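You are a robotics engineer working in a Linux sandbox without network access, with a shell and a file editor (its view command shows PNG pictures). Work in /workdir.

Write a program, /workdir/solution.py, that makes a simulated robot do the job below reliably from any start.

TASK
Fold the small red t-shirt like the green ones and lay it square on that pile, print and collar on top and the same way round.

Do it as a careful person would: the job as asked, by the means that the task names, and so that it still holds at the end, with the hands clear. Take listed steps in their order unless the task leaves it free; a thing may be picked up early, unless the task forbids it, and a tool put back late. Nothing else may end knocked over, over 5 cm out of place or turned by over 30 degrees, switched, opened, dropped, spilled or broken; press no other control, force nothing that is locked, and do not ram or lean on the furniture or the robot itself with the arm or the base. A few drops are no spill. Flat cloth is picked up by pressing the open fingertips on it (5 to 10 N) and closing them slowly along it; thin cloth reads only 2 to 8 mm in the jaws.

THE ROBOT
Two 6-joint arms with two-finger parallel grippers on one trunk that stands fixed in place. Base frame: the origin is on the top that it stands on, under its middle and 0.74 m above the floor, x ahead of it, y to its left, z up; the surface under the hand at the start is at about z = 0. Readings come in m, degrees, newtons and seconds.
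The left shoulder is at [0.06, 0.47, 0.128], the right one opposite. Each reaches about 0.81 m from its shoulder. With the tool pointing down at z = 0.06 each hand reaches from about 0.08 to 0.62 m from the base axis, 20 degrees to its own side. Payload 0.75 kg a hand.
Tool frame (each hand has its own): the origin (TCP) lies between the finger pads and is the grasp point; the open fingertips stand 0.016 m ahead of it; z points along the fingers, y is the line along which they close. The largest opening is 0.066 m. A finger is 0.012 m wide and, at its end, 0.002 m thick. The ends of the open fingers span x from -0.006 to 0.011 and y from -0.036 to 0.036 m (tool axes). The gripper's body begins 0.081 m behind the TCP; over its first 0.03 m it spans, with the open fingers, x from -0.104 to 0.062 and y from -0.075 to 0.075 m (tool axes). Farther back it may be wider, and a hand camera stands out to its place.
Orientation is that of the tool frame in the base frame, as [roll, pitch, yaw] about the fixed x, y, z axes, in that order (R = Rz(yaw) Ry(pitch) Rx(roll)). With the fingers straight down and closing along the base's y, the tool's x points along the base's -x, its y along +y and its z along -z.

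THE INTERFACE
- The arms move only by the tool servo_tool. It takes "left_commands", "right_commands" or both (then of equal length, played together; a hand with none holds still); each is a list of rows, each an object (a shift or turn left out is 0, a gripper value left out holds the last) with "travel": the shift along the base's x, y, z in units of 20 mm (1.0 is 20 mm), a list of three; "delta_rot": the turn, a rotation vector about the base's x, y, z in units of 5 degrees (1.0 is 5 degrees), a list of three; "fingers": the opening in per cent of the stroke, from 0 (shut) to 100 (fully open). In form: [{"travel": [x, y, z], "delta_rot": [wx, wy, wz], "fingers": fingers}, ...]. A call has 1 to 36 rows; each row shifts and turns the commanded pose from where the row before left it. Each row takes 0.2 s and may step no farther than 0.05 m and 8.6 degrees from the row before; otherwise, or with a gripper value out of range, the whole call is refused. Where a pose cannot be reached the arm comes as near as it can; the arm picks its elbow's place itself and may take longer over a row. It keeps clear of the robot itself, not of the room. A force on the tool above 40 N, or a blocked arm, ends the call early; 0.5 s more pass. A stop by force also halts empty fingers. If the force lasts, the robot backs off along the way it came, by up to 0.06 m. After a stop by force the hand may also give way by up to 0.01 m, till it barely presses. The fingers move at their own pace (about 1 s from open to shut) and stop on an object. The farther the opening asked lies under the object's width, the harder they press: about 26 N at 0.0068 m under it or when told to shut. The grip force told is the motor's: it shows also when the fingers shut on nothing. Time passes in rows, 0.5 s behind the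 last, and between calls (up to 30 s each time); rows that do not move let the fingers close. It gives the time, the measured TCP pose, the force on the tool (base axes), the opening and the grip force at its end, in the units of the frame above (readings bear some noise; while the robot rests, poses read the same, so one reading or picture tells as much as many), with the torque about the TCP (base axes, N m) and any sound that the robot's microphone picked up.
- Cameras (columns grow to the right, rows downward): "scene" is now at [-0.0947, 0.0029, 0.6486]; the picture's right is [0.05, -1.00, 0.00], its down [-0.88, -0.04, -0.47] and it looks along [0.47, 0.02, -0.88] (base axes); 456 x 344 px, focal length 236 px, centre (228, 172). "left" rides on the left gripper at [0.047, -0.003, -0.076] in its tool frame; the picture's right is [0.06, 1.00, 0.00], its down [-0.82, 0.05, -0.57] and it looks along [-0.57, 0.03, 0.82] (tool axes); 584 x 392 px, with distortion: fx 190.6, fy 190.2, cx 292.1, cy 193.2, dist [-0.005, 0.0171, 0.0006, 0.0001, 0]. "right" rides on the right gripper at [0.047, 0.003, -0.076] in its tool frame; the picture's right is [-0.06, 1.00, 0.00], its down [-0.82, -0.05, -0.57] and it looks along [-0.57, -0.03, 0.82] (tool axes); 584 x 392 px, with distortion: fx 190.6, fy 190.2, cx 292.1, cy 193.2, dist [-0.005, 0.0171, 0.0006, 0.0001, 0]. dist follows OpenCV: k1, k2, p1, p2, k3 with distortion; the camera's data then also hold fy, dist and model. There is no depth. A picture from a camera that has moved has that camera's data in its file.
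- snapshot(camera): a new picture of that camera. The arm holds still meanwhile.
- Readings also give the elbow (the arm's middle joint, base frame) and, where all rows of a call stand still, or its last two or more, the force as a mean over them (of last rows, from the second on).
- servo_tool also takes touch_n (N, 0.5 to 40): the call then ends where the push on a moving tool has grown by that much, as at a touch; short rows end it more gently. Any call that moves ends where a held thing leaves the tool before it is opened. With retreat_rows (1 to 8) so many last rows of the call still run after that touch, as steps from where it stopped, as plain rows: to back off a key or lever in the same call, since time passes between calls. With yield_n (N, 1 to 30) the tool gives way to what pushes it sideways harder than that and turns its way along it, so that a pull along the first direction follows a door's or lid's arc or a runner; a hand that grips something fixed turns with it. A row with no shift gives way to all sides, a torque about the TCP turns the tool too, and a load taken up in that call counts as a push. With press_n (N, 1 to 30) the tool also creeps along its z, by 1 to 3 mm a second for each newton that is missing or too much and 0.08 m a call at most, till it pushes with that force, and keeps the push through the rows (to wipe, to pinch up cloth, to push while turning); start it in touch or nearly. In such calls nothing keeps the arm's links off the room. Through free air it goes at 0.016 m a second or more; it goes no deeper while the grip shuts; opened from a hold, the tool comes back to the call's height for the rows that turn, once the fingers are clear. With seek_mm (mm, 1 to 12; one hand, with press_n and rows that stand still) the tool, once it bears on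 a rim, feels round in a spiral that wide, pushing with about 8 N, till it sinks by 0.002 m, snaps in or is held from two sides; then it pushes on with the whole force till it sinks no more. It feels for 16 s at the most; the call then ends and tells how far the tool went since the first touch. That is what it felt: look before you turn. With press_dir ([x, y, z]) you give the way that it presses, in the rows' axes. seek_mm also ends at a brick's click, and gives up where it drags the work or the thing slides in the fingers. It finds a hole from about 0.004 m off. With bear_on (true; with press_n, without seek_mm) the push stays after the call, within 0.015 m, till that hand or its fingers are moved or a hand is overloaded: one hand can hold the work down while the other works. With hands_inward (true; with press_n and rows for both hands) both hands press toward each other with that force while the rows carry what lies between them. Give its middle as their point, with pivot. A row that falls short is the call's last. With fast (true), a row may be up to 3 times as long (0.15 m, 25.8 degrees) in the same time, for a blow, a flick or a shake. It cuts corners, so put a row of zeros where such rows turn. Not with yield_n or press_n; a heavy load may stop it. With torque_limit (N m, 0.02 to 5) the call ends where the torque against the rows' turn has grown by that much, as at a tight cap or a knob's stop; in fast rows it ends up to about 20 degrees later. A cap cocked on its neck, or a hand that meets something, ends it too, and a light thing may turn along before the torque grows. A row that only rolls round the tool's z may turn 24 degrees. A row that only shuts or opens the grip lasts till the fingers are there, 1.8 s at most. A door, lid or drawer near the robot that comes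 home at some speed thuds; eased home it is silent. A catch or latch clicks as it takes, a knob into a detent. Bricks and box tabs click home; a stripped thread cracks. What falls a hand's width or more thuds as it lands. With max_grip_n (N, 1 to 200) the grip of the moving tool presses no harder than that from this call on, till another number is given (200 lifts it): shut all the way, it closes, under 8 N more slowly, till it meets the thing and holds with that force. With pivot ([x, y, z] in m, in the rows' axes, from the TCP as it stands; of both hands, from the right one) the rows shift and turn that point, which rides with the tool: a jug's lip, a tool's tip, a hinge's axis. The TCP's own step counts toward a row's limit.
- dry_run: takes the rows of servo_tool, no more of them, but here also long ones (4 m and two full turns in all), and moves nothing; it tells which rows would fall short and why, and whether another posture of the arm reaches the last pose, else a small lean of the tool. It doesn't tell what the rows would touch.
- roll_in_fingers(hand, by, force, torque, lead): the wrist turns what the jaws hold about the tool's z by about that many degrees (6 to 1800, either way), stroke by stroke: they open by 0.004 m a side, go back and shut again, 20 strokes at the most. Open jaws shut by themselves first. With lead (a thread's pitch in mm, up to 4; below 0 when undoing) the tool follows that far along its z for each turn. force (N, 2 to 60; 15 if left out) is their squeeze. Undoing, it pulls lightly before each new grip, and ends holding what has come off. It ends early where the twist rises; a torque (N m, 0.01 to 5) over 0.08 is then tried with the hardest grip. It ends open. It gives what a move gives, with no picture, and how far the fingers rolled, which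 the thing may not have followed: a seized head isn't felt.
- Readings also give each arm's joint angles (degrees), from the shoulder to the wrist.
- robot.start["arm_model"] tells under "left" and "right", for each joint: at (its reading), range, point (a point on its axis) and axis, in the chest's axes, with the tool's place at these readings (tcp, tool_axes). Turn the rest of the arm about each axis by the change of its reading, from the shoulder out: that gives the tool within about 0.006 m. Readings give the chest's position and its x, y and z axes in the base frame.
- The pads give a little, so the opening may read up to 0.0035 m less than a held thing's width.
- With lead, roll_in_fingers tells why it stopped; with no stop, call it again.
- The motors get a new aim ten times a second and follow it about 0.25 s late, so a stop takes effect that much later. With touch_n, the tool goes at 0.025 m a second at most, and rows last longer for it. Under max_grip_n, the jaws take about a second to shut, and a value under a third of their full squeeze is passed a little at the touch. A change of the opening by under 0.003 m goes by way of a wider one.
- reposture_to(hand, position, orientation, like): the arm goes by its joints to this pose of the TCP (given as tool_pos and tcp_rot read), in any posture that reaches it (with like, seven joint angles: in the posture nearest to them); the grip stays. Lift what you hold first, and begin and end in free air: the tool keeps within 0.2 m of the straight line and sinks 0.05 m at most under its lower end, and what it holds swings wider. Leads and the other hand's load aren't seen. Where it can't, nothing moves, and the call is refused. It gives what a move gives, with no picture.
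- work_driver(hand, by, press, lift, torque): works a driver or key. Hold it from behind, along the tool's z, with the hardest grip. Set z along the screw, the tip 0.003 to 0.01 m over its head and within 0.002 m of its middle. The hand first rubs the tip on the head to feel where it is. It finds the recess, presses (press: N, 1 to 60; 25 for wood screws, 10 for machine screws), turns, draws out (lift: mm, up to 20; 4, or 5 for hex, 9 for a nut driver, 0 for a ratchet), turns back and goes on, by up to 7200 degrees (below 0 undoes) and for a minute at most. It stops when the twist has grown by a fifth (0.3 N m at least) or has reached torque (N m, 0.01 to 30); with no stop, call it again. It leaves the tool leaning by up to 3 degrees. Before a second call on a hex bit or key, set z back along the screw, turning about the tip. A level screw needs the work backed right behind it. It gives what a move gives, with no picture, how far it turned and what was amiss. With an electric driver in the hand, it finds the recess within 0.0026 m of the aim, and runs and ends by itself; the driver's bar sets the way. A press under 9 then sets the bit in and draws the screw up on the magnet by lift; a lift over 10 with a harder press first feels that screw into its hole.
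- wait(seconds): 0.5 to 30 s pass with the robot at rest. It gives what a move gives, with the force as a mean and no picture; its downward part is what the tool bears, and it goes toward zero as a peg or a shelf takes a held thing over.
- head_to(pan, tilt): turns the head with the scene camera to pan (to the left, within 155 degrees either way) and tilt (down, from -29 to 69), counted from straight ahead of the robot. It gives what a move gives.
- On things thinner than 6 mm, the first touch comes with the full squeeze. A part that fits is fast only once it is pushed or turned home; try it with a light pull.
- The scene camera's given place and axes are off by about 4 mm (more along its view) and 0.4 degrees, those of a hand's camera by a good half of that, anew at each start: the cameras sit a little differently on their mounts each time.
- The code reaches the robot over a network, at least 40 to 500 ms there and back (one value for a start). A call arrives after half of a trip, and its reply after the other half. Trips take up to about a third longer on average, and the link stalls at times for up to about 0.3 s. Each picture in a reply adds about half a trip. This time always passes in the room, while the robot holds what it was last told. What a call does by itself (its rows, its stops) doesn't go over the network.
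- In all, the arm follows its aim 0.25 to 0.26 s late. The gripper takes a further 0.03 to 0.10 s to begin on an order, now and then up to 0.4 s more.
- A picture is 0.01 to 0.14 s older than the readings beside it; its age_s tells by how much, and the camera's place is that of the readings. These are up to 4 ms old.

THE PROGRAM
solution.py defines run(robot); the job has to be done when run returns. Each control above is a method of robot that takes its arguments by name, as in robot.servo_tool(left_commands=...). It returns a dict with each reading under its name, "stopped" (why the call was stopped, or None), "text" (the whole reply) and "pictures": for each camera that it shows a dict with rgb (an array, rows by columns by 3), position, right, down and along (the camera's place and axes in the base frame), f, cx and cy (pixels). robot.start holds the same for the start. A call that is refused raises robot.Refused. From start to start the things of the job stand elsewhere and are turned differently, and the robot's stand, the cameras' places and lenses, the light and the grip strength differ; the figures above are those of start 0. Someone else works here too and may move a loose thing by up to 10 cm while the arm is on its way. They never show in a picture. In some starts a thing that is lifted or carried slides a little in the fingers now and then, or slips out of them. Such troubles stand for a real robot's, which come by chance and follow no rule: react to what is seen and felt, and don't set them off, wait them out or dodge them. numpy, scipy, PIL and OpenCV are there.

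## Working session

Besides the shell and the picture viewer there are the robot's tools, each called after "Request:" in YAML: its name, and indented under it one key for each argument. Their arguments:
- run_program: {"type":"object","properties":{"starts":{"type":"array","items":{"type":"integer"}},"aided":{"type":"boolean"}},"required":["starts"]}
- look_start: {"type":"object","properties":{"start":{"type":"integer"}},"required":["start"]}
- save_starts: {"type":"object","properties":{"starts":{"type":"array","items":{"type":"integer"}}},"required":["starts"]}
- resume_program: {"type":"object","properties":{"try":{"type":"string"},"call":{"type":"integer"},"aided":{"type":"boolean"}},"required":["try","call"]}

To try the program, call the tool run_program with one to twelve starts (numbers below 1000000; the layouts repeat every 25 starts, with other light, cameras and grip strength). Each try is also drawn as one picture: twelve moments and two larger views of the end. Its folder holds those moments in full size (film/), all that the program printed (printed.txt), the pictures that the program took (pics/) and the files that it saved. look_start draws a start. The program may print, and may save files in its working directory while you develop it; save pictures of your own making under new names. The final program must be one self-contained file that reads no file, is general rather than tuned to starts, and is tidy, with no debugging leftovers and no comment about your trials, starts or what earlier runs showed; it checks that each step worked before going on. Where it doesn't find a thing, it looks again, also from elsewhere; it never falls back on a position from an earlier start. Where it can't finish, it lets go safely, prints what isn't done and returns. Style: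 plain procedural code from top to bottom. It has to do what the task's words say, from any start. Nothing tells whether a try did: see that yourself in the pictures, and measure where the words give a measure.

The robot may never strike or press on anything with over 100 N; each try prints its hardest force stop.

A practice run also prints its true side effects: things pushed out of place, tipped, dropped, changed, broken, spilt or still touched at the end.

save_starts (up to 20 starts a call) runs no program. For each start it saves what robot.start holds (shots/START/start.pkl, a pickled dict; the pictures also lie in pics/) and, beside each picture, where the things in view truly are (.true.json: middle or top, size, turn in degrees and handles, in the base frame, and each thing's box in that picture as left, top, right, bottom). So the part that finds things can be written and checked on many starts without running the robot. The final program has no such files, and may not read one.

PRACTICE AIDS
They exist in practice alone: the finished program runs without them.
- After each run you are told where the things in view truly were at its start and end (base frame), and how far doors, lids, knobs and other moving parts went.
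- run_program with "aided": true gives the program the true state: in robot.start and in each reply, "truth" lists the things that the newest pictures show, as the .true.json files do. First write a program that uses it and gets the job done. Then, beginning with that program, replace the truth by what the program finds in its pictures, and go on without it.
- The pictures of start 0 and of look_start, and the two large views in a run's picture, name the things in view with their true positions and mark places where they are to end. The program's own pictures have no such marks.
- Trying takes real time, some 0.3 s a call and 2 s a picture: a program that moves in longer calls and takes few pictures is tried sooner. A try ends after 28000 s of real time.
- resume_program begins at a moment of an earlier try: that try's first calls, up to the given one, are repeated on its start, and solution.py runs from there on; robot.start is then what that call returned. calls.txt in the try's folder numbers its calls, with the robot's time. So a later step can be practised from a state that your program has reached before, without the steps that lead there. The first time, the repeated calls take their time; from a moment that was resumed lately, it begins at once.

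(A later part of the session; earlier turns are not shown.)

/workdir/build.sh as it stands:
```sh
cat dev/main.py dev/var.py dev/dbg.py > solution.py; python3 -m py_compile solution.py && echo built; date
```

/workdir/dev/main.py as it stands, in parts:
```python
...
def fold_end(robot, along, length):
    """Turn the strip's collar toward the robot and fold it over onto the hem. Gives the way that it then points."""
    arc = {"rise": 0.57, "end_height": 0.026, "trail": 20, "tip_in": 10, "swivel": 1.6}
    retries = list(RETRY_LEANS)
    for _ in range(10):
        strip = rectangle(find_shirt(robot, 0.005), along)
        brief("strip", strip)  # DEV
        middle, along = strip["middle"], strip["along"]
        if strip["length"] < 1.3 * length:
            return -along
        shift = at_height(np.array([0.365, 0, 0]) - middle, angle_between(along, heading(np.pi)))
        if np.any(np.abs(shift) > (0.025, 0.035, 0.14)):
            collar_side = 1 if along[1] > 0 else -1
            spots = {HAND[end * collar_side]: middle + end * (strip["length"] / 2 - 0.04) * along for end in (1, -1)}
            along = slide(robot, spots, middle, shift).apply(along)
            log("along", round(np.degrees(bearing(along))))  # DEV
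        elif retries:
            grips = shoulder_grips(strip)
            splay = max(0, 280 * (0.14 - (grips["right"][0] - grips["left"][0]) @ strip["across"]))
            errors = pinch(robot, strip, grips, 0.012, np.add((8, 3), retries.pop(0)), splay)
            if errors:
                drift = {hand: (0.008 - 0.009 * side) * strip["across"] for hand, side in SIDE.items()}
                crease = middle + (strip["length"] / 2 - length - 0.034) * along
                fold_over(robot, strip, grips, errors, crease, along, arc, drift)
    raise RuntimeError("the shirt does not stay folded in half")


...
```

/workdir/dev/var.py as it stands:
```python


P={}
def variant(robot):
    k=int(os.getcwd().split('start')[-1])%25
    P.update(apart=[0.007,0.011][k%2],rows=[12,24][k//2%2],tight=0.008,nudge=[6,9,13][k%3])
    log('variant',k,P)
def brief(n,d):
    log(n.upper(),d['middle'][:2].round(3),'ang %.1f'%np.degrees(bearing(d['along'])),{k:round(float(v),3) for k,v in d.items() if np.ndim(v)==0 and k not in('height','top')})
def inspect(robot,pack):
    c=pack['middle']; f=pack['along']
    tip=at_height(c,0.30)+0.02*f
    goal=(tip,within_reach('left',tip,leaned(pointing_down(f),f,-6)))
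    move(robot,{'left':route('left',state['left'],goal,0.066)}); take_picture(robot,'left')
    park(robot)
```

```bash
cd /workdir && sed -i 's/length - 0.034) \* along/length - 0.037) * along/' dev/main.py && grep -n '0.037' dev/main.py && cp dev/main.py dev/main_031.py && sh build.sh && cat mock.py | head -60
```

```text
779:                crease = middle + (strip["length"] / 2 - length - 0.037) * along
built
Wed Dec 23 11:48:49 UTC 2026
# exercise the code paths with recorded pictures and an ideal arm
import os,sys,pickle,numpy as np,traceback
os.chdir('/tmp/m_start1'); sys.path.insert(0,'/workdir')
import solution as S
from scipy.spatial.transform import Rotation as Ro
class M:
    Refused=KeyError
    def __init__(s,run,k):
        s.R={r[0]:r for r in pickle.load(open(f'/workdir/runs/{run}_start{k}/rec.pkl','rb'))}
        s.start=pickle.load(open(f'/workdir/shots/{k}/start.pkl','rb')); s.r={k:v for k,v in s.start.items()}; s.r['stopped']=None; s.r['text']=''; s.seq=[]
    def servo_tool(s,**k):
        for h in S.SIDE:
            for row in k.get(h+'_commands',[]):
                t=np.array(row.get('travel',[0,0,0]))*.02; w=np.array(row.get('delta_rot',[0,0,0]))*5
                assert np.linalg.norm(t)<=.05 and np.linalg.norm(w)<=8.6
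                s.r[h+'_tool_pos']=list(s.r[h+'_tool_pos']+t); s.r[h+'_tcp_rot']=list((Ro.from_rotvec(w,degrees=True)*Ro.from_euler('xyz',s.r[h+'_tcp_rot'],degrees=True)).as_euler('xyz',degrees=True))
                if 'fingers' in row: s.r[h+'_width']=max(.002,row['fingers']*.00066)
            s.r[h+'_contact_force']=[0,0,round(max(0,(0.02-s.r[h+'_tool_pos'][2])*1500),1)]
        return dict(s.r)
    def reposture_to(s,hand,position,orientation,like): s.r[hand+'_tool_pos']=position; s.r[hand+'_tcp_rot']=orientation; return dict(s.r)
    def head_to(s,pan,tilt): s.r['head pan, tilt']=[pan,tilt]; return dict(s.r)
    def snapshot(s,camera):
        if camera=='scene' and s.r['left_tool_pos'][2]>.27 and s.seq: s.cur=s.seq.pop(0)
        return {'text':'','pictures':{camera:s.R[s.cur][2]}}
def setup(run,k):
    m=M(run,k); r=S._Spy(m); S.state['reading']=m.start
    S.state['shoulder']={h:np.add(m.start['chest position'],m.start['arm_model'][h]['point'][1]) for h in S.SIDE}
    for h in S.SIDE: S.state[h]=S.measured(h)
    S.variant(r); S.park(r)
    return m,r
def t(f):
    try: return f()
    except Exception: print(traceback.format_exc()[-500:])
if __name__=='__main__':
    m,r=setup('013',5); ideal=lambda *a:(np.zeros(3),Ro.identity()); S.corner_error=ideal; S.pinch.__defaults__=(0,ideal,0.07)
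    k=[k for k,v in m.R.items() if v[1]=='scene' and v[3]['left_tool_pos'][2]>0.27]; print(k)
    m.seq=k[1:3]; sh=t(lambda:S.lay_sideways(r))
    m.seq=[k[3]]*3; t(lambda:S.fold_side(r,sh,-1 if sh['across'][0]>0 else 1,0.18,sh['hem']+sh['length']/2*sh['along']))
    m.seq=k[6:9]; print(t(lambda:S.fold_end(r,sh['along'],0.21)))
    m.seq=k[9:]; print(t(lambda:S.flaws_of(*S.stack(r,S.heading(0)))))
    m.r['left_finger_force']=20; S.state['reading']=m.r; t(lambda:S.give_up(r))
    n=[n for n,v in m.R.items() if v[1]=='left'][0]; m.cur=n; S.state['reading']=m.R[n][3]; print(S.outline_error(r,'left',sh,sh['hem']))
    S.state['reading']=m.r; m.seq=[106]; t(lambda:S.tow(r,S.find_folded(r,S.heading(0),0),S.find_pile(r)))
```

Request:
run_program:
  starts: [250,251,252,253,254,230,256,257,258,259,261,262]
  aided: true

```text
start 250: the program ran to its end; ended at 252 s after 130 calls; force stops 0; side effects: none; picture: runs/031_start250/film.png
truly, at the start (base frame, m): small red t-shirt middle [0.392, -0.041, 0.002], its own corners (two of the hem, then the upper outer ends) [[0.232, -0.277, 0.002], [0.117, 0.035, 0.002], [0.412, 0.236, 0.003], [0.587, -0.238, 0.003]], the middle of its top edge [0.582, 0.029, 0.002], 100% lying open; folded green t-shirt middle [0.414, 0.424, 0.031], turned -108.0 degrees; folded green t-shirt middle [0.423, 0.425, 0.01], turned -110.0 degrees; blue work shorts middle [0.325, -0.528, 0.027], its own corners (two of the hem, then the upper outer ends) [[0.363, -0.485, 0.002], [0.236, -0.49, 0.001], [0.296, -0.487, 0.013], [0.325, -0.439, 0.001]], the middle of its top edge [0.184, -0.504, 0.034], 24% lying open
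truly, at the end (base frame, m): small red t-shirt middle [0.408, 0.433, 0.054], its own corners (two of the hem, then the upper outer ends) [[0.507, 0.424, 0.051], [0.474, 0.353, 0.05], [0.456, 0.458, 0.064], [0.395, 0.408, 0.046]], the middle of its top edge [0.513, 0.411, 0.049], 29% lying open; folded green t-shirt middle [0.413, 0.424, 0.031], turned -108.0 degrees; folded green t-shirt middle [0.423, 0.425, 0.01], turned -110.0 degrees; blue work shorts middle [0.325, -0.528, 0.027], its own corners (two of the hem, then the upper outer ends) [[0.363, -0.485, 0.002], [0.236, -0.49, 0.001], [0.296, -0.487, 0.013], [0.325, -0.439, 0.001]], the middle of its top edge [0.184, -0.504, 0.034], 24% lying open; brown sample box right back ear middle [0.351, 0.679, 0.002], turned to 0.0 degrees (shut 90.0, open 0.0); brown sample box right lid wing middle [0.448, 0.69, 0.002], turned to 0.0 degrees (shut 90.0, open 0.0); brown sample box right side middle [0.253, 0.679, 0.002], turned to 0.0 degrees (shut 90.0, open 0.0)
truly, parts that move: brown sample box right back ear turns from 90 (shut) to 0 (open) degrees: 0 at the start, 0 to 0 on the way, 0 at the end; brown sample box right lid wing turns from 90 (shut) to 0 (open) degrees: 0 at the start, 0 to 0 on the way, 0 at the end; brown sample box right side turns from 90 (shut) to 0 (open) degrees: 0 at the start, 0 to 0 on the way, 0 at the end; brown sample box lid turns from 90 (shut) to 0 (open) degrees: 0 at the start, 0 to 0 on the way, 0 at the end; brown sample box back wall turns from 90 (shut) to 0 (open) degrees: -0 at the start, -0 to -0 on the way, -0 at the end; brown sample box lid flap turns from 90 (shut) to 0 (open) degrees: 0 at the start, 0 to 0 on the way, 0 at the end; brown sample box right front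 ear turns from 90 (shut) to 0 (open) degrees: -0 at the start, -0 to -0 on the way, -0 at the end; brown sample box front wall turns from 90 (shut) to 0 (open) degrees: -0 at the start, -0 to -0 on the way, -0 at the end
The shirt lies folded on the pile.

start 251: the program ran to its end; ended at 212 s after 126 calls; force stops 0; side effects: none; picture: runs/031_start251/film.png
truly, at the start (base frame, m): small red t-shirt middle [0.382, -0.046, 0.002], its own corners (two of the hem, then the upper outer ends) [[0.13, -0.18, 0.002], [0.175, 0.15, 0.002], [0.529, 0.189, 0.003], [0.462, -0.311, 0.003]], the middle of its top edge [0.583, -0.073, 0.002], 100% lying open; folded green t-shirt middle [0.314, 0.426, 0.031], turned -99.0 degrees; folded green t-shirt middle [0.324, 0.423, 0.01], turned -102.0 degrees
truly, at the end (base frame, m): small red t-shirt middle [0.302, 0.428, 0.054], its own corners (two of the hem, then the upper outer ends) [[0.395, 0.469, 0.05], [0.373, 0.407, 0.054], [0.297, 0.419, 0.049], [0.339, 0.386, 0.063]], the middle of its top edge [0.416, 0.406, 0.043], 29% lying open; folded green t-shirt middle [0.314, 0.426, 0.031], turned -99.0 degrees; folded green t-shirt middle [0.324, 0.423, 0.01], turned -102.0 degrees; blue work shorts middle [0.325, -0.528, 0.027], its own corners (two of the hem, then the upper outer ends) [[0.363, -0.485, 0.002], [0.236, -0.49, 0.001], [0.296, -0.487, 0.013], [0.325, -0.439, 0.001]], the middle of its top edge [0.184, -0.504, 0.034], 24% lying open; brown sample box right back ear middle [0.351, 0.679, 0.002], turned to 0.0 degrees (shut 90.0, open 0.0); brown sample box right lid wing middle [0.448, 0.69, 0.002], turned to 0.0 degrees (shut 90.0, open 0.0); brown sample box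 right side middle [0.253, 0.679, 0.002], turned to 0.0 degrees (shut 90.0, open 0.0)
truly, parts that move: brown sample box right back ear turns from 90 (shut) to 0 (open) degrees: 0 at the start, 0 to 0 on the way, 0 at the end; brown sample box right lid wing turns from 90 (shut) to 0 (open) degrees: 0 at the start, 0 to 0 on the way, 0 at the end; brown sample box right side turns from 90 (shut) to 0 (open) degrees: 0 at the start, 0 to 0 on the way, 0 at the end; brown sample box right front ear turns from 90 (shut) to 0 (open) degrees: -0 at the start, -0 to -0 on the way, -0 at the end; brown sample box back wall turns from 90 (shut) to 0 (open) degrees: -0 at the start, -0 to -0 on the way, -0 at the end; brown sample box lid turns from 90 (shut) to 0 (open) degrees: 0 at the start, 0 to 0 on the way, 0 at the end; brown sample box front wall turns from 90 (shut) to 0 (open) degrees: -0 at the start, -0 to -0 on the way, -0 at the end; brown sample box inner wall turns from 90 (shut) to 0 (open) degrees: -0 at the start, -0 to -0 on the way, -0 at the end
The shirt lies folded on the pile.

start 252: the program ran to its end; ended at 200 s after 126 calls; force stops 0; side effects: none; picture: runs/031_start252/film.png
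truly, at the start (base frame, m): small red t-shirt middle [0.38, -0.025, 0.002], its own corners (two of the hem, then the upper outer ends) [[0.152, -0.197, 0.002], [0.145, 0.136, 0.002], [0.489, 0.23, 0.003], [0.5, -0.275, 0.003]], the middle of its top edge [0.583, -0.02, 0.002], 100% lying open; folded green t-shirt middle [0.303, 0.406, 0.031], turned -87.0 degrees; folded green t-shirt middle [0.314, 0.412, 0.01], turned -89.0 degrees; blue work shorts middle [0.325, -0.528, 0.027], its own corners (two of the hem, then the upper outer ends) [[0.363, -0.485, 0.002], [0.236, -0.49, 0.001], [0.295, -0.488, 0.013], [0.325, -0.439, 0.001]], the middle of its top edge [0.184, -0.504, 0.034], 24% lying open
truly, at the end (base frame, m): small red t-shirt middle [0.288, 0.399, 0.053], its own corners (two of the hem, then the upper outer ends) [[0.385, 0.446, 0.052], [0.388, 0.384, 0.052], [0.327, 0.436, 0.046], [0.315, 0.355, 0.057]], the middle of its top edge [0.397, 0.397, 0.049], 27% lying open; folded green t-shirt middle [0.302, 0.406, 0.031], turned -87.0 degrees; folded green t-shirt middle [0.314, 0.412, 0.01], turned -89.0 degrees; blue work shorts middle [0.325, -0.528, 0.027], its own corners (two of the hem, then the upper outer ends) [[0.363, -0.485, 0.002], [0.236, -0.49, 0.001], [0.295, -0.488, 0.013], [0.325, -0.439, 0.001]], the middle of its top edge [0.184, -0.504, 0.034], 24% lying open; brown sample box right back ear middle [0.352, 0.679, 0.002], turned to 0.0 degrees (shut 90.0, open 0.0); brown sample box right lid wing middle [0.449, 0.689, 0.002], turned to 0.0 degrees (shut 90.0, open 0.0); brown sample box right side middle [0.253, 0.679, 0.002], turned to 0.0 degrees (shut 90.0, open 0.0)
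truly, parts that move: brown sample box right back ear turns from 90 (shut) to 0 (open) degrees: 0 at the start, 0 to 0 on the way, 0 at the end; brown sample box right lid wing turns from 90 (shut) to 0 (open) degrees: 0 at the start, 0 to 0 on the way, 0 at the end; brown sample box right side turns from 90 (shut) to 0 (open) degrees: 0 at the start, 0 to 0 on the way, 0 at the end; brown sample box right front ear turns from 90 (shut) to 0 (open) degrees: -0 at the start, -0 to -0 on the way, -0 at the end; brown sample box back wall turns from 90 (shut) to 0 (open) degrees: -0 at the start, -0 to -0 on the way, -0 at the end; brown sample box lid turns from 90 (shut) to 0 (open) degrees: 0 at the start, 0 to 0 on the way, 0 at the end; brown sample box front wall turns from 90 (shut) to 0 (open) degrees: -0 at the start, -0 to -0 on the way, -0 at the end; brown sample box wall top turns from 90 (shut) to 0 (open) degrees: -0 at the start, -0 to -0 on the way, -0 at the end
The shirt lies folded on the pile.

start 253: the program ran to its end; ended at 199 s after 136 calls; force stops 0; side effects: none; picture: runs/031_start253/film.png
truly, at the start (base frame, m): small red t-shirt middle [0.416, 0.153, 0.002], its own corners (two of the hem, then the upper outer ends) [[0.175, 0.001, 0.002], [0.195, 0.333, 0.002], [0.546, 0.397, 0.003], [0.515, -0.106, 0.003]], the middle of its top edge [0.619, 0.14, 0.002], 100% lying open; blue work shorts middle [0.325, -0.328, 0.027], its own corners (two of the hem, then the upper outer ends) [[0.363, -0.285, 0.002], [0.236, -0.29, 0.001], [0.295, -0.288, 0.013], [0.325, -0.239, 0.001]], the middle of its top edge [0.184, -0.304, 0.034], 24% lying open; folded green t-shirt middle [0.29, 0.603, 0.031], turned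 -78.0 degrees; folded green t-shirt middle [0.3, 0.616, 0.01], turned -80.0 degrees
truly, at the end (base frame, m): small red t-shirt middle [0.28, 0.611, 0.052], its own corners (two of the hem, then the upper outer ends) [[0.358, 0.672, 0.052], [0.376, 0.585, 0.05], [0.3, 0.65, 0.052], [0.312, 0.58, 0.047]], the middle of its top edge [0.391, 0.635, 0.043], 30% lying open; blue work shorts middle [0.325, -0.328, 0.027], its own corners (two of the hem, then the upper outer ends) [[0.363, -0.285, 0.002], [0.236, -0.29, 0.001], [0.295, -0.288, 0.013], [0.325, -0.239, 0.001]], the middle of its top edge [0.184, -0.304, 0.034], 24% lying open; folded green t-shirt middle [0.289, 0.603, 0.031], turned -78.0 degrees; folded green t-shirt middle [0.3, 0.616, 0.01], turned -80.0 degrees
truly, parts that move: brown sample box right lid wing turns from 90 (shut) to 0 (open) degrees: 0 at the start, 0 to 0 on the way, 0 at the end; brown sample box right back ear turns from 90 (shut) to 0 (open) degrees: 0 at the start, 0 to 0 on the way, 0 at the end; brown sample box right side turns from 90 (shut) to 0 (open) degrees: 0 at the start, 0 to 0 on the way, 0 at the end; brown sample box right front ear turns from 90 (shut) to 0 (open) degrees: -0 at the start, -0 to -0 on the way, -0 at the end; brown sample box back wall turns from 90 (shut) to 0 (open) degrees: -0 at the start, -0 to -0 on the way, -0 at the end; brown sample box lid turns from 90 (shut) to 0 (open) degrees: 0 at the start, 0 to 0 on the way, 0 at the end; brown sample box inner wall turns from 90 (shut) to 0 (open) degrees: -0 at the start, -0 to -0 on the way, -0 at the end
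The shirt lies folded on the pile.

start 254: the program ran to its end; ended at 249 s after 138 calls; force stops 0; side effects: none; picture: runs/031_start254/film.png
truly, at the start (base frame, m): small red t-shirt middle [0.422, 0.155, 0.002], its own corners (two of the hem, then the upper outer ends) [[0.214, -0.04, 0.002], [0.171, 0.29, 0.002], [0.503, 0.42, 0.003], [0.568, -0.08, 0.003]], the middle of its top edge [0.623, 0.182, 0.002], 100% lying open; folded green t-shirt middle [0.26, 0.639, 0.031], turned -102.0 degrees; folded green t-shirt middle [0.27, 0.637, 0.01], turned -104.0 degrees; blue work shorts middle [0.325, -0.328, 0.027], its own corners (two of the hem, then the upper outer ends) [[0.363, -0.285, 0.002], [0.236, -0.29, 0.001], [0.296, -0.287, 0.013], [0.325, -0.239, 0.001]], the middle of its top edge [0.184, -0.304, 0.034], 24% lying open
truly, at the end (base frame, m): small red t-shirt middle [0.25, 0.644, 0.053], its own corners (two of the hem, then the upper outer ends) [[0.343, 0.662, 0.052], [0.309, 0.58, 0.05], [0.29, 0.658, 0.052], [0.254, 0.616, 0.047]], the middle of its top edge [0.368, 0.622, 0.043], 31% lying open; blue work shorts middle [0.325, -0.328, 0.027], its own corners (two of the hem, then the upper outer ends) [[0.363, -0.285, 0.002], [0.236, -0.29, 0.001], [0.295, -0.287, 0.013], [0.325, -0.239, 0.001]], the middle of its top edge [0.184, -0.304, 0.034], 24% lying open; folded green t-shirt middle [0.26, 0.64, 0.031], turned -102.0 degrees; folded green t-shirt middle [0.27, 0.637, 0.01], turned -104.0 degrees
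truly, parts that move: brown sample box right back ear turns from 90 (shut) to 0 (open) degrees: 0 at the start, 0 to 0 on the way, 0 at the end; brown sample box right lid wing turns from 90 (shut) to 0 (open) degrees: 0 at the start, 0 to 0 on the way, 0 at the end; brown sample box right side turns from 90 (shut) to 0 (open) degrees: 0 at the start, 0 to 0 on the way, 0 at the end; brown sample box right front ear turns from 90 (shut) to 0 (open) degrees: -0 at the start, -0 to -0 on the way, -0 at the end; brown sample box back wall turns from 90 (shut) to 0 (open) degrees: -0 at the start, -0 to -0 on the way, -0 at the end; brown sample box lid turns from 90 (shut) to 0 (open) degrees: 0 at the start, 0 to 0 on the way, 0 at the end; brown sample box lid flap turns from 90 (shut) to 0 (open) degrees: 0 at the start, 0 to 0 on the way, 0 at the end
The shirt lies folded on the pile.

start 230: the program ran to its end; ended at 242 s after 127 calls; force stops 0; side effects: none; picture: runs/031_start230/film.png
truly, at the start (base frame, m): small red t-shirt middle [0.412, 0.048, 0.002], its own corners (two of the hem, then the upper outer ends) [[0.149, -0.062, 0.002], [0.224, 0.262, 0.002], [0.58, 0.268, 0.003], [0.467, -0.224, 0.003]], the middle of its top edge [0.61, 0.002, 0.002], 100% lying open; folded green t-shirt middle [0.295, 0.535, 0.031], turned -79.0 degrees; folded green t-shirt middle [0.306, 0.547, 0.01], turned -82.0 degrees
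truly, at the end (base frame, m): small red t-shirt middle [0.28, 0.525, 0.054], its own corners (two of the hem, then the upper outer ends) [[0.365, 0.554, 0.05], [0.377, 0.499, 0.053], [0.305, 0.567, 0.06], [0.276, 0.522, 0.046]], the middle of its top edge [0.387, 0.544, 0.047], 27% lying open; blue work shorts middle [0.325, -0.428, 0.027], its own corners (two of the hem, then the upper outer ends) [[0.363, -0.385, 0.002], [0.236, -0.39, 0.001], [0.296, -0.387, 0.013], [0.325, -0.339, 0.001]], the middle of its top edge [0.184, -0.404, 0.034], 24% lying open; folded green t-shirt middle [0.295, 0.535, 0.031], turned -79.0 degrees; folded green t-shirt middle [0.306, 0.547, 0.01], turned -82.0 degrees
truly, parts that move: brown sample box right lid wing turns from 90 (shut) to 0 (open) degrees: 0 at the start, 0 to 0 on the way, 0 at the end; brown sample box right back ear turns from 90 (shut) to 0 (open) degrees: 0 at the start, 0 to 0 on the way, 0 at the end; brown sample box right side turns from 90 (shut) to 0 (open) degrees: 0 at the start, 0 to 0 on the way, 0 at the end; brown sample box right front ear turns from 90 (shut) to 0 (open) degrees: -0 at the start, -0 to -0 on the way, -0 at the end; brown sample box lid turns from 90 (shut) to 0 (open) degrees: 0 at the start, 0 to 0 on the way, 0 at the end; brown sample box back wall turns from 90 (shut) to 0 (open) degrees: -0 at the start, -0 to -0 on the way, -0 at the end; brown sample box lid flap turns from 90 (shut) to 0 (open) degrees: 0 at the start, 0 to 0 on the way, 0 at the end; brown sample box front wall turns from 90 (shut) to 0 (open) degrees: -0 at the start, -0 to -0 on the way, -0 at the end
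The shirt lies folded on the pile.

start 256: the program ran to its end; ended at 222 s after 129 calls; force stops 0; side effects: none; picture: runs/031_start256/film.png
truly, at the start (base frame, m): small red t-shirt middle [0.414, -0.04, 0.002], its own corners (two of the hem, then the upper outer ends) [[0.219, -0.248, 0.002], [0.155, 0.079, 0.002], [0.478, 0.23, 0.003], [0.575, -0.265, 0.003]], the middle of its top edge [0.613, -0.001, 0.002], 100% lying open; folded green t-shirt middle [0.316, 0.422, 0.031], turned -94.0 degrees; folded green t-shirt middle [0.326, 0.421, 0.01], turned -97.0 degrees
truly, at the end (base frame, m): small red t-shirt middle [0.31, 0.431, 0.052], its own corners (two of the hem, then the upper outer ends) [[0.42, 0.486, 0.055], [0.395, 0.393, 0.048], [0.341, 0.461, 0.05], [0.308, 0.398, 0.047]], the middle of its top edge [0.416, 0.427, 0.05], 28% lying open; folded green t-shirt middle [0.316, 0.422, 0.031], turned -94.0 degrees; folded green t-shirt middle [0.326, 0.421, 0.01], turned -97.0 degrees; blue work shorts middle [0.325, -0.528, 0.027], its own corners (two of the hem, then the upper outer ends) [[0.363, -0.485, 0.002], [0.236, -0.49, 0.001], [0.296, -0.487, 0.013], [0.325, -0.439, 0.001]], the middle of its top edge [0.184, -0.504, 0.034], 24% lying open; brown sample box right back ear middle [0.351, 0.679, 0.002], turned to 0.0 degrees (shut 90.0, open 0.0); brown sample box right lid wing middle [0.448, 0.69, 0.002], turned to 0.0 degrees (shut 90.0, open 0.0); brown sample box right side middle [0.253, 0.679, 0.002], turned to 0.0 degrees (shut 90.0, open 0.0)
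truly, parts that move: brown sample box right back ear turns from 90 (shut) to 0 (open) degrees: 0 at the start, 0 to 0 on the way, 0 at the end; brown sample box right lid wing turns from 90 (shut) to 0 (open) degrees: 0 at the start, 0 to 0 on the way, 0 at the end; brown sample box right side turns from 90 (shut) to 0 (open) degrees: 0 at the start, 0 to 0 on the way, 0 at the end; brown sample box right front ear turns from 90 (shut) to 0 (open) degrees: -0 at the start, -0 to -0 on the way, -0 at the end; brown sample box back wall turns from 90 (shut) to 0 (open) degrees: -0 at the start, -0 to -0 on the way, -0 at the end; brown sample box lid turns from 90 (shut) to 0 (open) degrees: 0 at the start, 0 to 0 on the way, 0 at the end; brown sample box front wall turns from 90 (shut) to 0 (open) degrees: -0 at the start, -0 to -0 on the way, -0 at the end; brown sample box wall top turns from 90 (shut) to 0 (open) degrees: -0 at the start, -0 to -0 on the way, -0 at the end
The shirt lies folded on the pile.

start 257: the program ran to its end; ended at 221 s after 130 calls; force stops 0; side effects: none; picture: runs/031_start257/film.png
truly, at the start (base frame, m): small red t-shirt middle [0.439, 0.158, 0.002], its own corners (two of the hem, then the upper outer ends) [[0.227, -0.033, 0.002], [0.191, 0.298, 0.002], [0.526, 0.421, 0.003], [0.58, -0.081, 0.003]], the middle of its top edge [0.641, 0.18, 0.002], 100% lying open; folded green t-shirt middle [0.294, 0.633, 0.031], turned -87.0 degrees; blue work shorts middle [0.325, -0.328, 0.027], its own corners (two of the hem, then the upper outer ends) [[0.363, -0.285, 0.002], [0.236, -0.29, 0.001], [0.295, -0.288, 0.013], [0.325, -0.239, 0.001]], the middle of its top edge [0.184, -0.304, 0.034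], 24% lying open; folded green t-shirt middle [0.306, 0.639, 0.01], turned -89.0 degrees
truly, at the end (base frame, m): small red t-shirt middle [0.281, 0.627, 0.054], its own corners (two of the hem, then the upper outer ends) [[0.377, 0.668, 0.052], [0.374, 0.597, 0.05], [0.31, 0.66, 0.055], [0.251, 0.607, 0.047]], the middle of its top edge [0.391, 0.647, 0.046], 27% lying open; blue work shorts middle [0.325, -0.328, 0.027], its own corners (two of the hem, then the upper outer ends) [[0.363, -0.285, 0.002], [0.236, -0.29, 0.001], [0.295, -0.288, 0.013], [0.325, -0.239, 0.001]], the middle of its top edge [0.184, -0.304, 0.034], 24% lying open; folded green t-shirt middle [0.294, 0.633, 0.031], turned -87.0 degrees; folded green t-shirt middle [0.306, 0.639, 0.01], turned -89.0 degrees
truly, parts that move: brown sample box right lid wing turns from 90 (shut) to 0 (open) degrees: 0 at the start, 0 to 0 on the way, 0 at the end; brown sample box right back ear turns from 90 (shut) to 0 (open) degrees: 0 at the start, 0 to 0 on the way, 0 at the end; brown sample box right side turns from 90 (shut) to 0 (open) degrees: 0 at the start, 0 to 0 on the way, 0 at the end; brown sample box right front ear turns from 90 (shut) to 0 (open) degrees: -0 at the start, -0 to -0 on the way, -0 at the end; brown sample box back wall turns from 90 (shut) to 0 (open) degrees: -0 at the start, -0 to -0 on the way, -0 at the end; brown sample box lid turns from 90 (shut) to 0 (open) degrees: 0 at the start, 0 to 0 on the way, 0 at the end
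The shirt lies folded on the pile.

start 258: the program ran to its end; ended at 189 s after 128 calls; force stops 0; side effects: none; picture: runs/031_start258/film.png
truly, at the start (base frame, m): small red t-shirt middle [0.417, 0.003, 0.002], its own corners (two of the hem, then the upper outer ends) [[0.24, -0.221, 0.002], [0.149, 0.1, 0.002], [0.459, 0.277, 0.003], [0.596, -0.209, 0.003]], the middle of its top edge [0.612, 0.058, 0.002], 100% lying open; folded green t-shirt middle [0.298, 0.4, 0.031], turned -120.0 degrees; folded green t-shirt middle [0.307, 0.403, 0.01], turned -122.0 degrees
truly, at the end (base frame, m): small red t-shirt middle [0.279, 0.402, 0.054], its own corners (two of the hem, then the upper outer ends) [[0.382, 0.383, 0.051], [0.358, 0.321, 0.051], [0.268, 0.454, 0.05], [0.284, 0.354, 0.054]], the middle of its top edge [0.365, 0.326, 0.052], 26% lying open; folded green t-shirt middle [0.298, 0.4, 0.031], turned -120.0 degrees; blue work shorts middle [0.325, -0.528, 0.027], its own corners (two of the hem, then the upper outer ends) [[0.363, -0.485, 0.002], [0.236, -0.49, 0.001], [0.296, -0.487, 0.013], [0.325, -0.439, 0.001]], the middle of its top edge [0.184, -0.504, 0.034], 24% lying open; folded green t-shirt middle [0.307, 0.403, 0.01], turned -122.0 degrees; brown sample box right back ear middle [0.351, 0.679, 0.002], turned to 0.0 degrees (shut 90.0, open 0.0); brown sample box right lid wing middle [0.448, 0.69, 0.002], turned to 0.0 degrees (shut 90.0, open 0.0); brown sample box right side middle [0.253, 0.679, 0.002], turned to 0.0 degrees (shut 90.0, open 0.0)
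truly, parts that move: brown sample box right back ear turns from 90 (shut) to 0 (open) degrees: 0 at the start, 0 to 0 on the way, 0 at the end; brown sample box right lid wing turns from 90 (shut) to 0 (open) degrees: 0 at the start, 0 to 0 on the way, 0 at the end; brown sample box right side turns from 90 (shut) to 0 (open) degrees: 0 at the start, 0 to 0 on the way, 0 at the end; brown sample box right front ear turns from 90 (shut) to 0 (open) degrees: -0 at the start, -0 to -0 on the way, -0 at the end; brown sample box back wall turns from 90 (shut) to 0 (open) degrees: -0 at the start, -0 to -0 on the way, -0 at the end; brown sample box lid turns from 90 (shut) to 0 (open) degrees: 0 at the start, 0 to 0 on the way, 0 at the end; brown sample box front wall turns from 90 (shut) to 0 (open) degrees: -0 at the start, -0 to -0 on the way, -0 at the end; brown sample box wall top turns from 90 (shut) to 0 (open) degrees: -0 at the start, -0 to -0 on the way, -0 at the end
The shirt lies folded on the pile.

start 259: the program ran to its end; ended at 190 s after 128 calls; force stops 0; side effects: none; picture: runs/031_start259/film.png
truly, at the start (base frame, m): small red t-shirt middle [0.341, -0.077, 0.002], its own corners (two of the hem, then the upper outer ends) [[0.103, -0.235, 0.002], [0.116, 0.098, 0.002], [0.464, 0.17, 0.002], [0.446, -0.334, 0.003]], the middle of its top edge [0.544, -0.085, 0.002], 100% lying open; folded green t-shirt middle [0.304, 0.318, 0.031], turned -92.0 degrees; folded green t-shirt middle [0.314, 0.319, 0.01], turned -94.0 degrees
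truly, at the end (base frame, m): small red t-shirt middle [0.297, 0.317, 0.053], its own corners (two of the hem, then the upper outer ends) [[0.393, 0.35, 0.049], [0.383, 0.289, 0.05], [0.338, 0.348, 0.05], [0.327, 0.271, 0.057]], the middle of its top edge [0.408, 0.322, 0.043], 28% lying open; folded green t-shirt middle [0.3, 0.32, 0.031], turned -90.0 degrees; folded green t-shirt middle [0.313, 0.319, 0.01], turned -94.0 degrees; blue work shorts middle [0.325, -0.578, 0.027], its own corners (two of the hem, then the upper outer ends) [[0.363, -0.535, 0.002], [0.236, -0.54, 0.001], [0.296, -0.537, 0.013], [0.325, -0.489, 0.001]], the middle of its top edge [0.184, -0.554, 0.034], 24% lying open; brown sample box right back ear middle [0.351, 0.629, 0.002], turned to 0.0 degrees (shut 90.0, open 0.0); brown sample box right lid wing middle [0.448, 0.64, 0.002], turned to 0.0 degrees (shut 90.0, open 0.0); brown sample box right side middle [0.253, 0.629, 0.002], turned to 0.0 degrees (shut 90.0, open 0.0); brown sample box right front ear middle [0.153, 0.629, 0.002], turned to -0.0 degrees (shut 90.0, open 0.0)
truly, parts that move: brown sample box right lid wing turns from 90 (shut) to 0 (open) degrees: 0 at the start, 0 to 0 on the way, 0 at the end; brown sample box right back ear turns from 90 (shut) to 0 (open) degrees: 0 at the start, 0 to 0 on the way, 0 at the end; brown sample box right side turns from 90 (shut) to 0 (open) degrees: 0 at the start, 0 to 0 on the way, 0 at the end; brown sample box right front ear turns from 90 (shut) to 0 (open) degrees: -0 at the start, -0 to -0 on the way, -0 at the end; brown sample box back wall turns from 90 (shut) to 0 (open) degrees: -0 at the start, -0 to -0 on the way, -0 at the end; brown sample box front wall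 turns from 90 (shut) to 0 (open) degrees: -0 at the start, -0 to -0 on the way, -0 at the end; brown sample box lid turns from 90 (shut) to 0 (open) degrees: 0 at the start, 0 to 0 on the way, 0 at the end; brown sample box inner wall turns from 90 (shut) to 0 (open) degrees: -0 at the start, -0 to -0 on the way, -0 at the end
The shirt lies folded on the pile.

start 261: the program ran to its end; ended at 316 s after 168 calls; force stops 0; side effects: none; picture: runs/031_start261/film.png
truly, at the start (base frame, m): small red t-shirt middle [0.437, -0.019, 0.002], its own corners (two of the hem, then the upper outer ends) [[0.181, -0.145, 0.002], [0.236, 0.183, 0.002], [0.592, 0.211, 0.003], [0.509, -0.287, 0.003]], the middle of its top edge [0.637, -0.052, 0.002], 100% lying open; folded green t-shirt middle [0.376, 0.416, 0.031], turned -118.0 degrees; folded green t-shirt middle [0.385, 0.42, 0.01], turned -121.0 degrees
truly, at the end (base frame, m): small red t-shirt middle [0.365, 0.418, 0.053], its own corners (two of the hem, then the upper outer ends) [[0.466, 0.408, 0.051], [0.425, 0.35, 0.055], [0.404, 0.435, 0.046], [0.366, 0.365, 0.057]], the middle of its top edge [0.458, 0.357, 0.043], 28% lying open; folded green t-shirt middle [0.376, 0.417, 0.031], turned -118.0 degrees; folded green t-shirt middle [0.385, 0.42, 0.01], turned -121.0 degrees; blue work shorts middle [0.325, -0.528, 0.027], its own corners (two of the hem, then the upper outer ends) [[0.363, -0.485, 0.002], [0.236, -0.49, 0.001], [0.295, -0.488, 0.013], [0.325, -0.439, 0.001]], the middle of its top edge [0.184, -0.504, 0.034], 24% lying open; brown sample box right back ear middle [0.352, 0.679, 0.002], turned to 0.0 degrees (shut 90.0, open 0.0); brown sample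 box right lid wing middle [0.449, 0.689, 0.002], turned to 0.0 degrees (shut 90.0, open 0.0); brown sample box right side middle [0.253, 0.679, 0.002], turned to 0.0 degrees (shut 90.0, open 0.0)
truly, parts that move: brown sample box right back ear turns from 90 (shut) to 0 (open) degrees: 0 at the start, 0 to 0 on the way, 0 at the end; brown sample box right lid wing turns from 90 (shut) to 0 (open) degrees: 0 at the start, 0 to 0 on the way, 0 at the end; brown sample box right side turns from 90 (shut) to 0 (open) degrees: 0 at the start, 0 to 0 on the way, 0 at the end; brown sample box right front ear turns from 90 (shut) to 0 (open) degrees: -0 at the start, -0 to -0 on the way, -0 at the end; brown sample box lid turns from 90 (shut) to 0 (open) degrees: 0 at the start, 0 to 0 on the way, 0 at the end; brown sample box back wall turns from 90 (shut) to 0 (open) degrees: -0 at the start, -0 to -0 on the way, -0 at the end; brown sample box lid flap turns from 90 (shut) to 0 (open) degrees: 0 at the start, 0 to 0 on the way, 0 at the end; brown sample box front wall turns from 90 (shut) to 0 (open) degrees: -0 at the start, -0 to -0 on the way, -0 at the end
The shirt lies folded on the pile.

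start 262: the program ran to its end; ended at 269 s after 175 calls; force stops 0; side effects: none; picture: runs/031_start262/film.png
truly, at the start (base frame, m): small red t-shirt middle [0.378, 0.023, 0.002], its own corners (two of the hem, then the upper outer ends) [[0.166, -0.168, 0.002], [0.13, 0.163, 0.002], [0.464, 0.286, 0.002], [0.52, -0.216, 0.003]], the middle of its top edge [0.58, 0.045, 0.002], 100% lying open; folded green t-shirt middle [0.335, 0.409, 0.031], turned -117.0 degrees; folded green t-shirt middle [0.343, 0.413, 0.01], turned -120.0 degrees
truly, at the end (base frame, m): small red t-shirt middle [0.33, 0.416, 0.052], its own corners (two of the hem, then the upper outer ends) [[0.422, 0.416, 0.049], [0.381, 0.34, 0.05], [0.37, 0.448, 0.05], [0.328, 0.362, 0.06]], the middle of its top edge [0.44, 0.357, 0.041], 31% lying open; folded green t-shirt middle [0.334, 0.41, 0.031], turned -117.0 degrees; folded green t-shirt middle [0.343, 0.413, 0.01], turned -120.0 degrees; blue work shorts middle [0.325, -0.528, 0.027], its own corners (two of the hem, then the upper outer ends) [[0.363, -0.485, 0.002], [0.236, -0.49, 0.001], [0.296, -0.487, 0.013], [0.325, -0.439, 0.001]], the middle of its top edge [0.184, -0.504, 0.034], 24% lying open; brown sample box right back ear middle [0.351, 0.679, 0.002], turned to 0.0 degrees (shut 90.0, open 0.0); brown sample box right lid wing middle [0.448, 0.69, 0.002], turned to 0.0 degrees (shut 90.0, open 0.0); brown sample box right side middle [0.253, 0.679, 0.002], turned to 0.0 degrees (shut 90.0, open 0.0)
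truly, parts that move: brown sample box right back ear turns from 90 (shut) to 0 (open) degrees: 0 at the start, 0 to 0 on the way, 0 at the end; brown sample box right lid wing turns from 90 (shut) to 0 (open) degrees: 0 at the start, 0 to 0 on the way, 0 at the end; brown sample box right side turns from 90 (shut) to 0 (open) degrees: 0 at the start, 0 to 0 on the way, 0 at the end; brown sample box right front ear turns from 90 (shut) to 0 (open) degrees: -0 at the start, -0 to -0 on the way, -0 at the end; brown sample box back wall turns from 90 (shut) to 0 (open) degrees: -0 at the start, -0 to -0 on the way, -0 at the end; brown sample box lid turns from 90 (shut) to 0 (open) degrees: 0 at the start, 0 to 0 on the way, 0 at the end; brown sample box lid flap turns from 90 (shut) to 0 (open) degrees: 0 at the start, 0 to 0 on the way, 0 at the end; brown sample box front wall turns from 90 (shut) to 0 (open) degrees: -0 at the start, -0 to -0 on the way, -0 at the end
The shirt lies folded on the pile.
```

```bash
cd /workdir && python3 ev.py 031 | grep -E 'dang|GREEN' | cut -c1-170; python3 iv.py 4 031; python3 tt.py 031; for s in 261 262; do echo $s $(grep -E '^(PINCH|HELD|tow stop|SLID|off)' runs/031_start$s/log.txt | tr '\n' ' '); done
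```

```text
s230 #122 ang   8.3 L 197 W 165/181 skew  -1 neck 202,  3 hem 184,-15 top 84 z 54 | dang -2.7 near   8   1 left -15 -16 right  10  -8 neck -22, -9
s250 #125 ang -17.3 L 191 W 182/201 skew  -7 neck 201, 15 hem 186,-28 top 80 z 54 | dang  0.7 near   9  18 left  -3   9 right   4  -3 neck -15, 19
s251 #121 ang  -8.6 L 211 W 169/178 skew  -1 neck 216, -5 hem 180, 27 top 79 z 54 | dang  0.4 near   1   3 left -10  -4 right  10   7 neck -11, -4
s252 #121 ang   1.8 L 193 W 177/197 skew   1 neck 204, -4 hem 195, 18 top 75 z 53 | dang -1.2 near   7   2 left -12  -6 right   0 -14 neck -20,-14
s253 #131 ang  15.4 L 204 W 183/183 skew  -1 neck 210, -6 hem 186,  0 top 75 z 52 | dang  3.4 near   5  16 left   0  12 right   7  19 neck  -8, 10
s254 #133 ang -11.9 L 206 W 194/177 skew   2 neck 217,  5 hem 176,-10 top 72 z 53 | dang  0.1 near   8   6 left   2  -6 right  -3   6 neck  -5,  5
s256 #124 ang  -1.6 L 201 W 181/200 skew   0 neck 203,  3 hem 195, 12 top 73 z 52 | dang  2.4 near   7  15 left  -4  15 right   4   3 neck -15, 12
s257 #125 ang   6.7 L 198 W 173/170 skew   6 neck 203,  8 hem 186,-13 top 78 z 54 | dang  3.7 near   7  12 left -20  -9 right  -4  10 neck -17,  9
s258 #123 ang -34.5 L 197 W 167/176 skew  -8 neck 205,-14 hem 194, 24 top 93 z 54 | dang -4.5 near   9   4 left -12 -23 right  10 -10 neck -19,-31
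s259 #123 ang  -2.1 L 204 W 181/184 skew  -1 neck 209,  9 hem 189, -3 top 75 z 53 | dang -2.1 near  17  11 left  -4  -9 right   5  -5 neck  -7,  2
   GREEN MOVED [-0.004  0.002  0.   ] 2.0
s261 #163 ang -30.5 L 203 W 181/177 skew   5 neck 210, -8 hem 188, 13 top 74 z 53 | dang -2.5 near  12  -0 left  -2 -12 right   6  -1 neck -14,-14
s262 #170 ang -29.7 L 214 W 178/173 skew   1 neck 223,  3 hem 179, -1 top 72 z 52 | dang -2.7 near  14   5 left   3 -10 right  14   6 neck   4,  1
031_start230 true [17 14 10  8 13 15] seen [ 1  5 -1 -4  4  6] steer [ -1 -10  -9] ang ['4.3', '2.2'] end 8 1.0 pack 0.21 0.183 pileang err -0.8
031_start250 true [5 9 7 3 2 2] seen [-4  4  4  1  0  0] steer [ 9  0 -8] ang ['3.0', '-3.1'] end -3 2.2 pack 0.214 0.2 pileang err -0.8
031_start251 true [ 4 10 12  8  7  8] seen [-9  4  5 -6 -3  0] steer [18  9  0] ang ['2.4', '-2.6'] end -1 -0.5 pack 0.223 0.192 pileang err -1.9
031_start252 true [17  8  1  5 11 13] seen [ 8  2 -6 -7  1  6] steer [-16 -19  -7] ang ['3.1', '1.8'] end 7 2.8 pack 0.216 0.191 pileang err -1.2
031_start253 true [12  6 -1 -5 -2 -2] seen [ 3  5 -1 -8 -5 -7] steer [ -7 -16 -13] ang ['-3.0', '-2.7'] end -8 -2.3 pack 0.218 0.199 pileang err -0.3
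031_start254 true [ 9 13 18 10  9  8] seen [-8  3  9  6  7  3] steer [ 15   9 -10] ang ['5.9', '-2.8'] end -2 -1.8 pack 0.223 0.207 pileang err -1.4
031_start256 true [5 4 4 3 1 0] seen [-3  1  2 -2 -1 -3] steer [5 4 0] ang ['-1.8', '-3.7'] end -6 -2.8 pack 0.218 0.196 pileang err -0.9
031_start257 true [12 21 18 12 13 13] seen [-7  7  4 -2  0  1] steer [14  0 -9] ang ['2.4', '-3.8'] end 1 -2.0 pack 0.219 0.188 pileang err -1.6
031_start258 true [26 19 14  7 15 17] seen [ 6  5  4 -1  8 10] steer [-13 -22 -30] ang ['3.7', '1.9'] end 9 3.8 pack 0.215 0.18 pileang err -0.4
031_start259 true [12  6  0  0  5  6] seen [ 5  3 -3 -5 -2  0] steer [-10 -16 -11] ang ['-2.5', '-4.1'] end -3 -0.6 pack 0.217 0.19 pileang err 0.2
031_start261 true [24 16  5  0  8 10] seen [ 8  8  0 -4  5  7] steer [-17 -32 -31] ang ['1.6', '1.1'] end 6 4.4 pack 0.216 0.189 pileang err -0.8
031_start262 true [20 14  5  1  4  4] seen [ 5  4  0 -2  4  1] steer [-10 -18 -17] ang ['0.3', '-0.7'] end -2 1.3 pack 0.229 0.201 pileang err -1.5
261 SLID PINCH [4.7, 2.8] of [50, 38] 0 SLID PINCH [4.3, 2.2] of [47, 38] 0 HELD False [2.2, 0.0] PINCH [1.5, 1.9] of [49, 42] 0 PINCH [4.7, 4.3] of [43, 38] 0 SLID PINCH [5.0, 3.4] of [41, 41] 0 SLID SLID PINCH [7.7] of [44] 0 off [0.006 0.001 0.076] 0.011
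262 SLID PINCH [5.8, 3.4] of [48, 38] 0 SLID PINCH [2.4, 2.2] of [47, 40] 0 SLID PINCH [3.1, 3.4] of [43, 43] 1.2 SLID SLID SLID SLID SLID PINCH [8.4] of [41] 0 off [-0.003 0.002 0.023] 0.005
```

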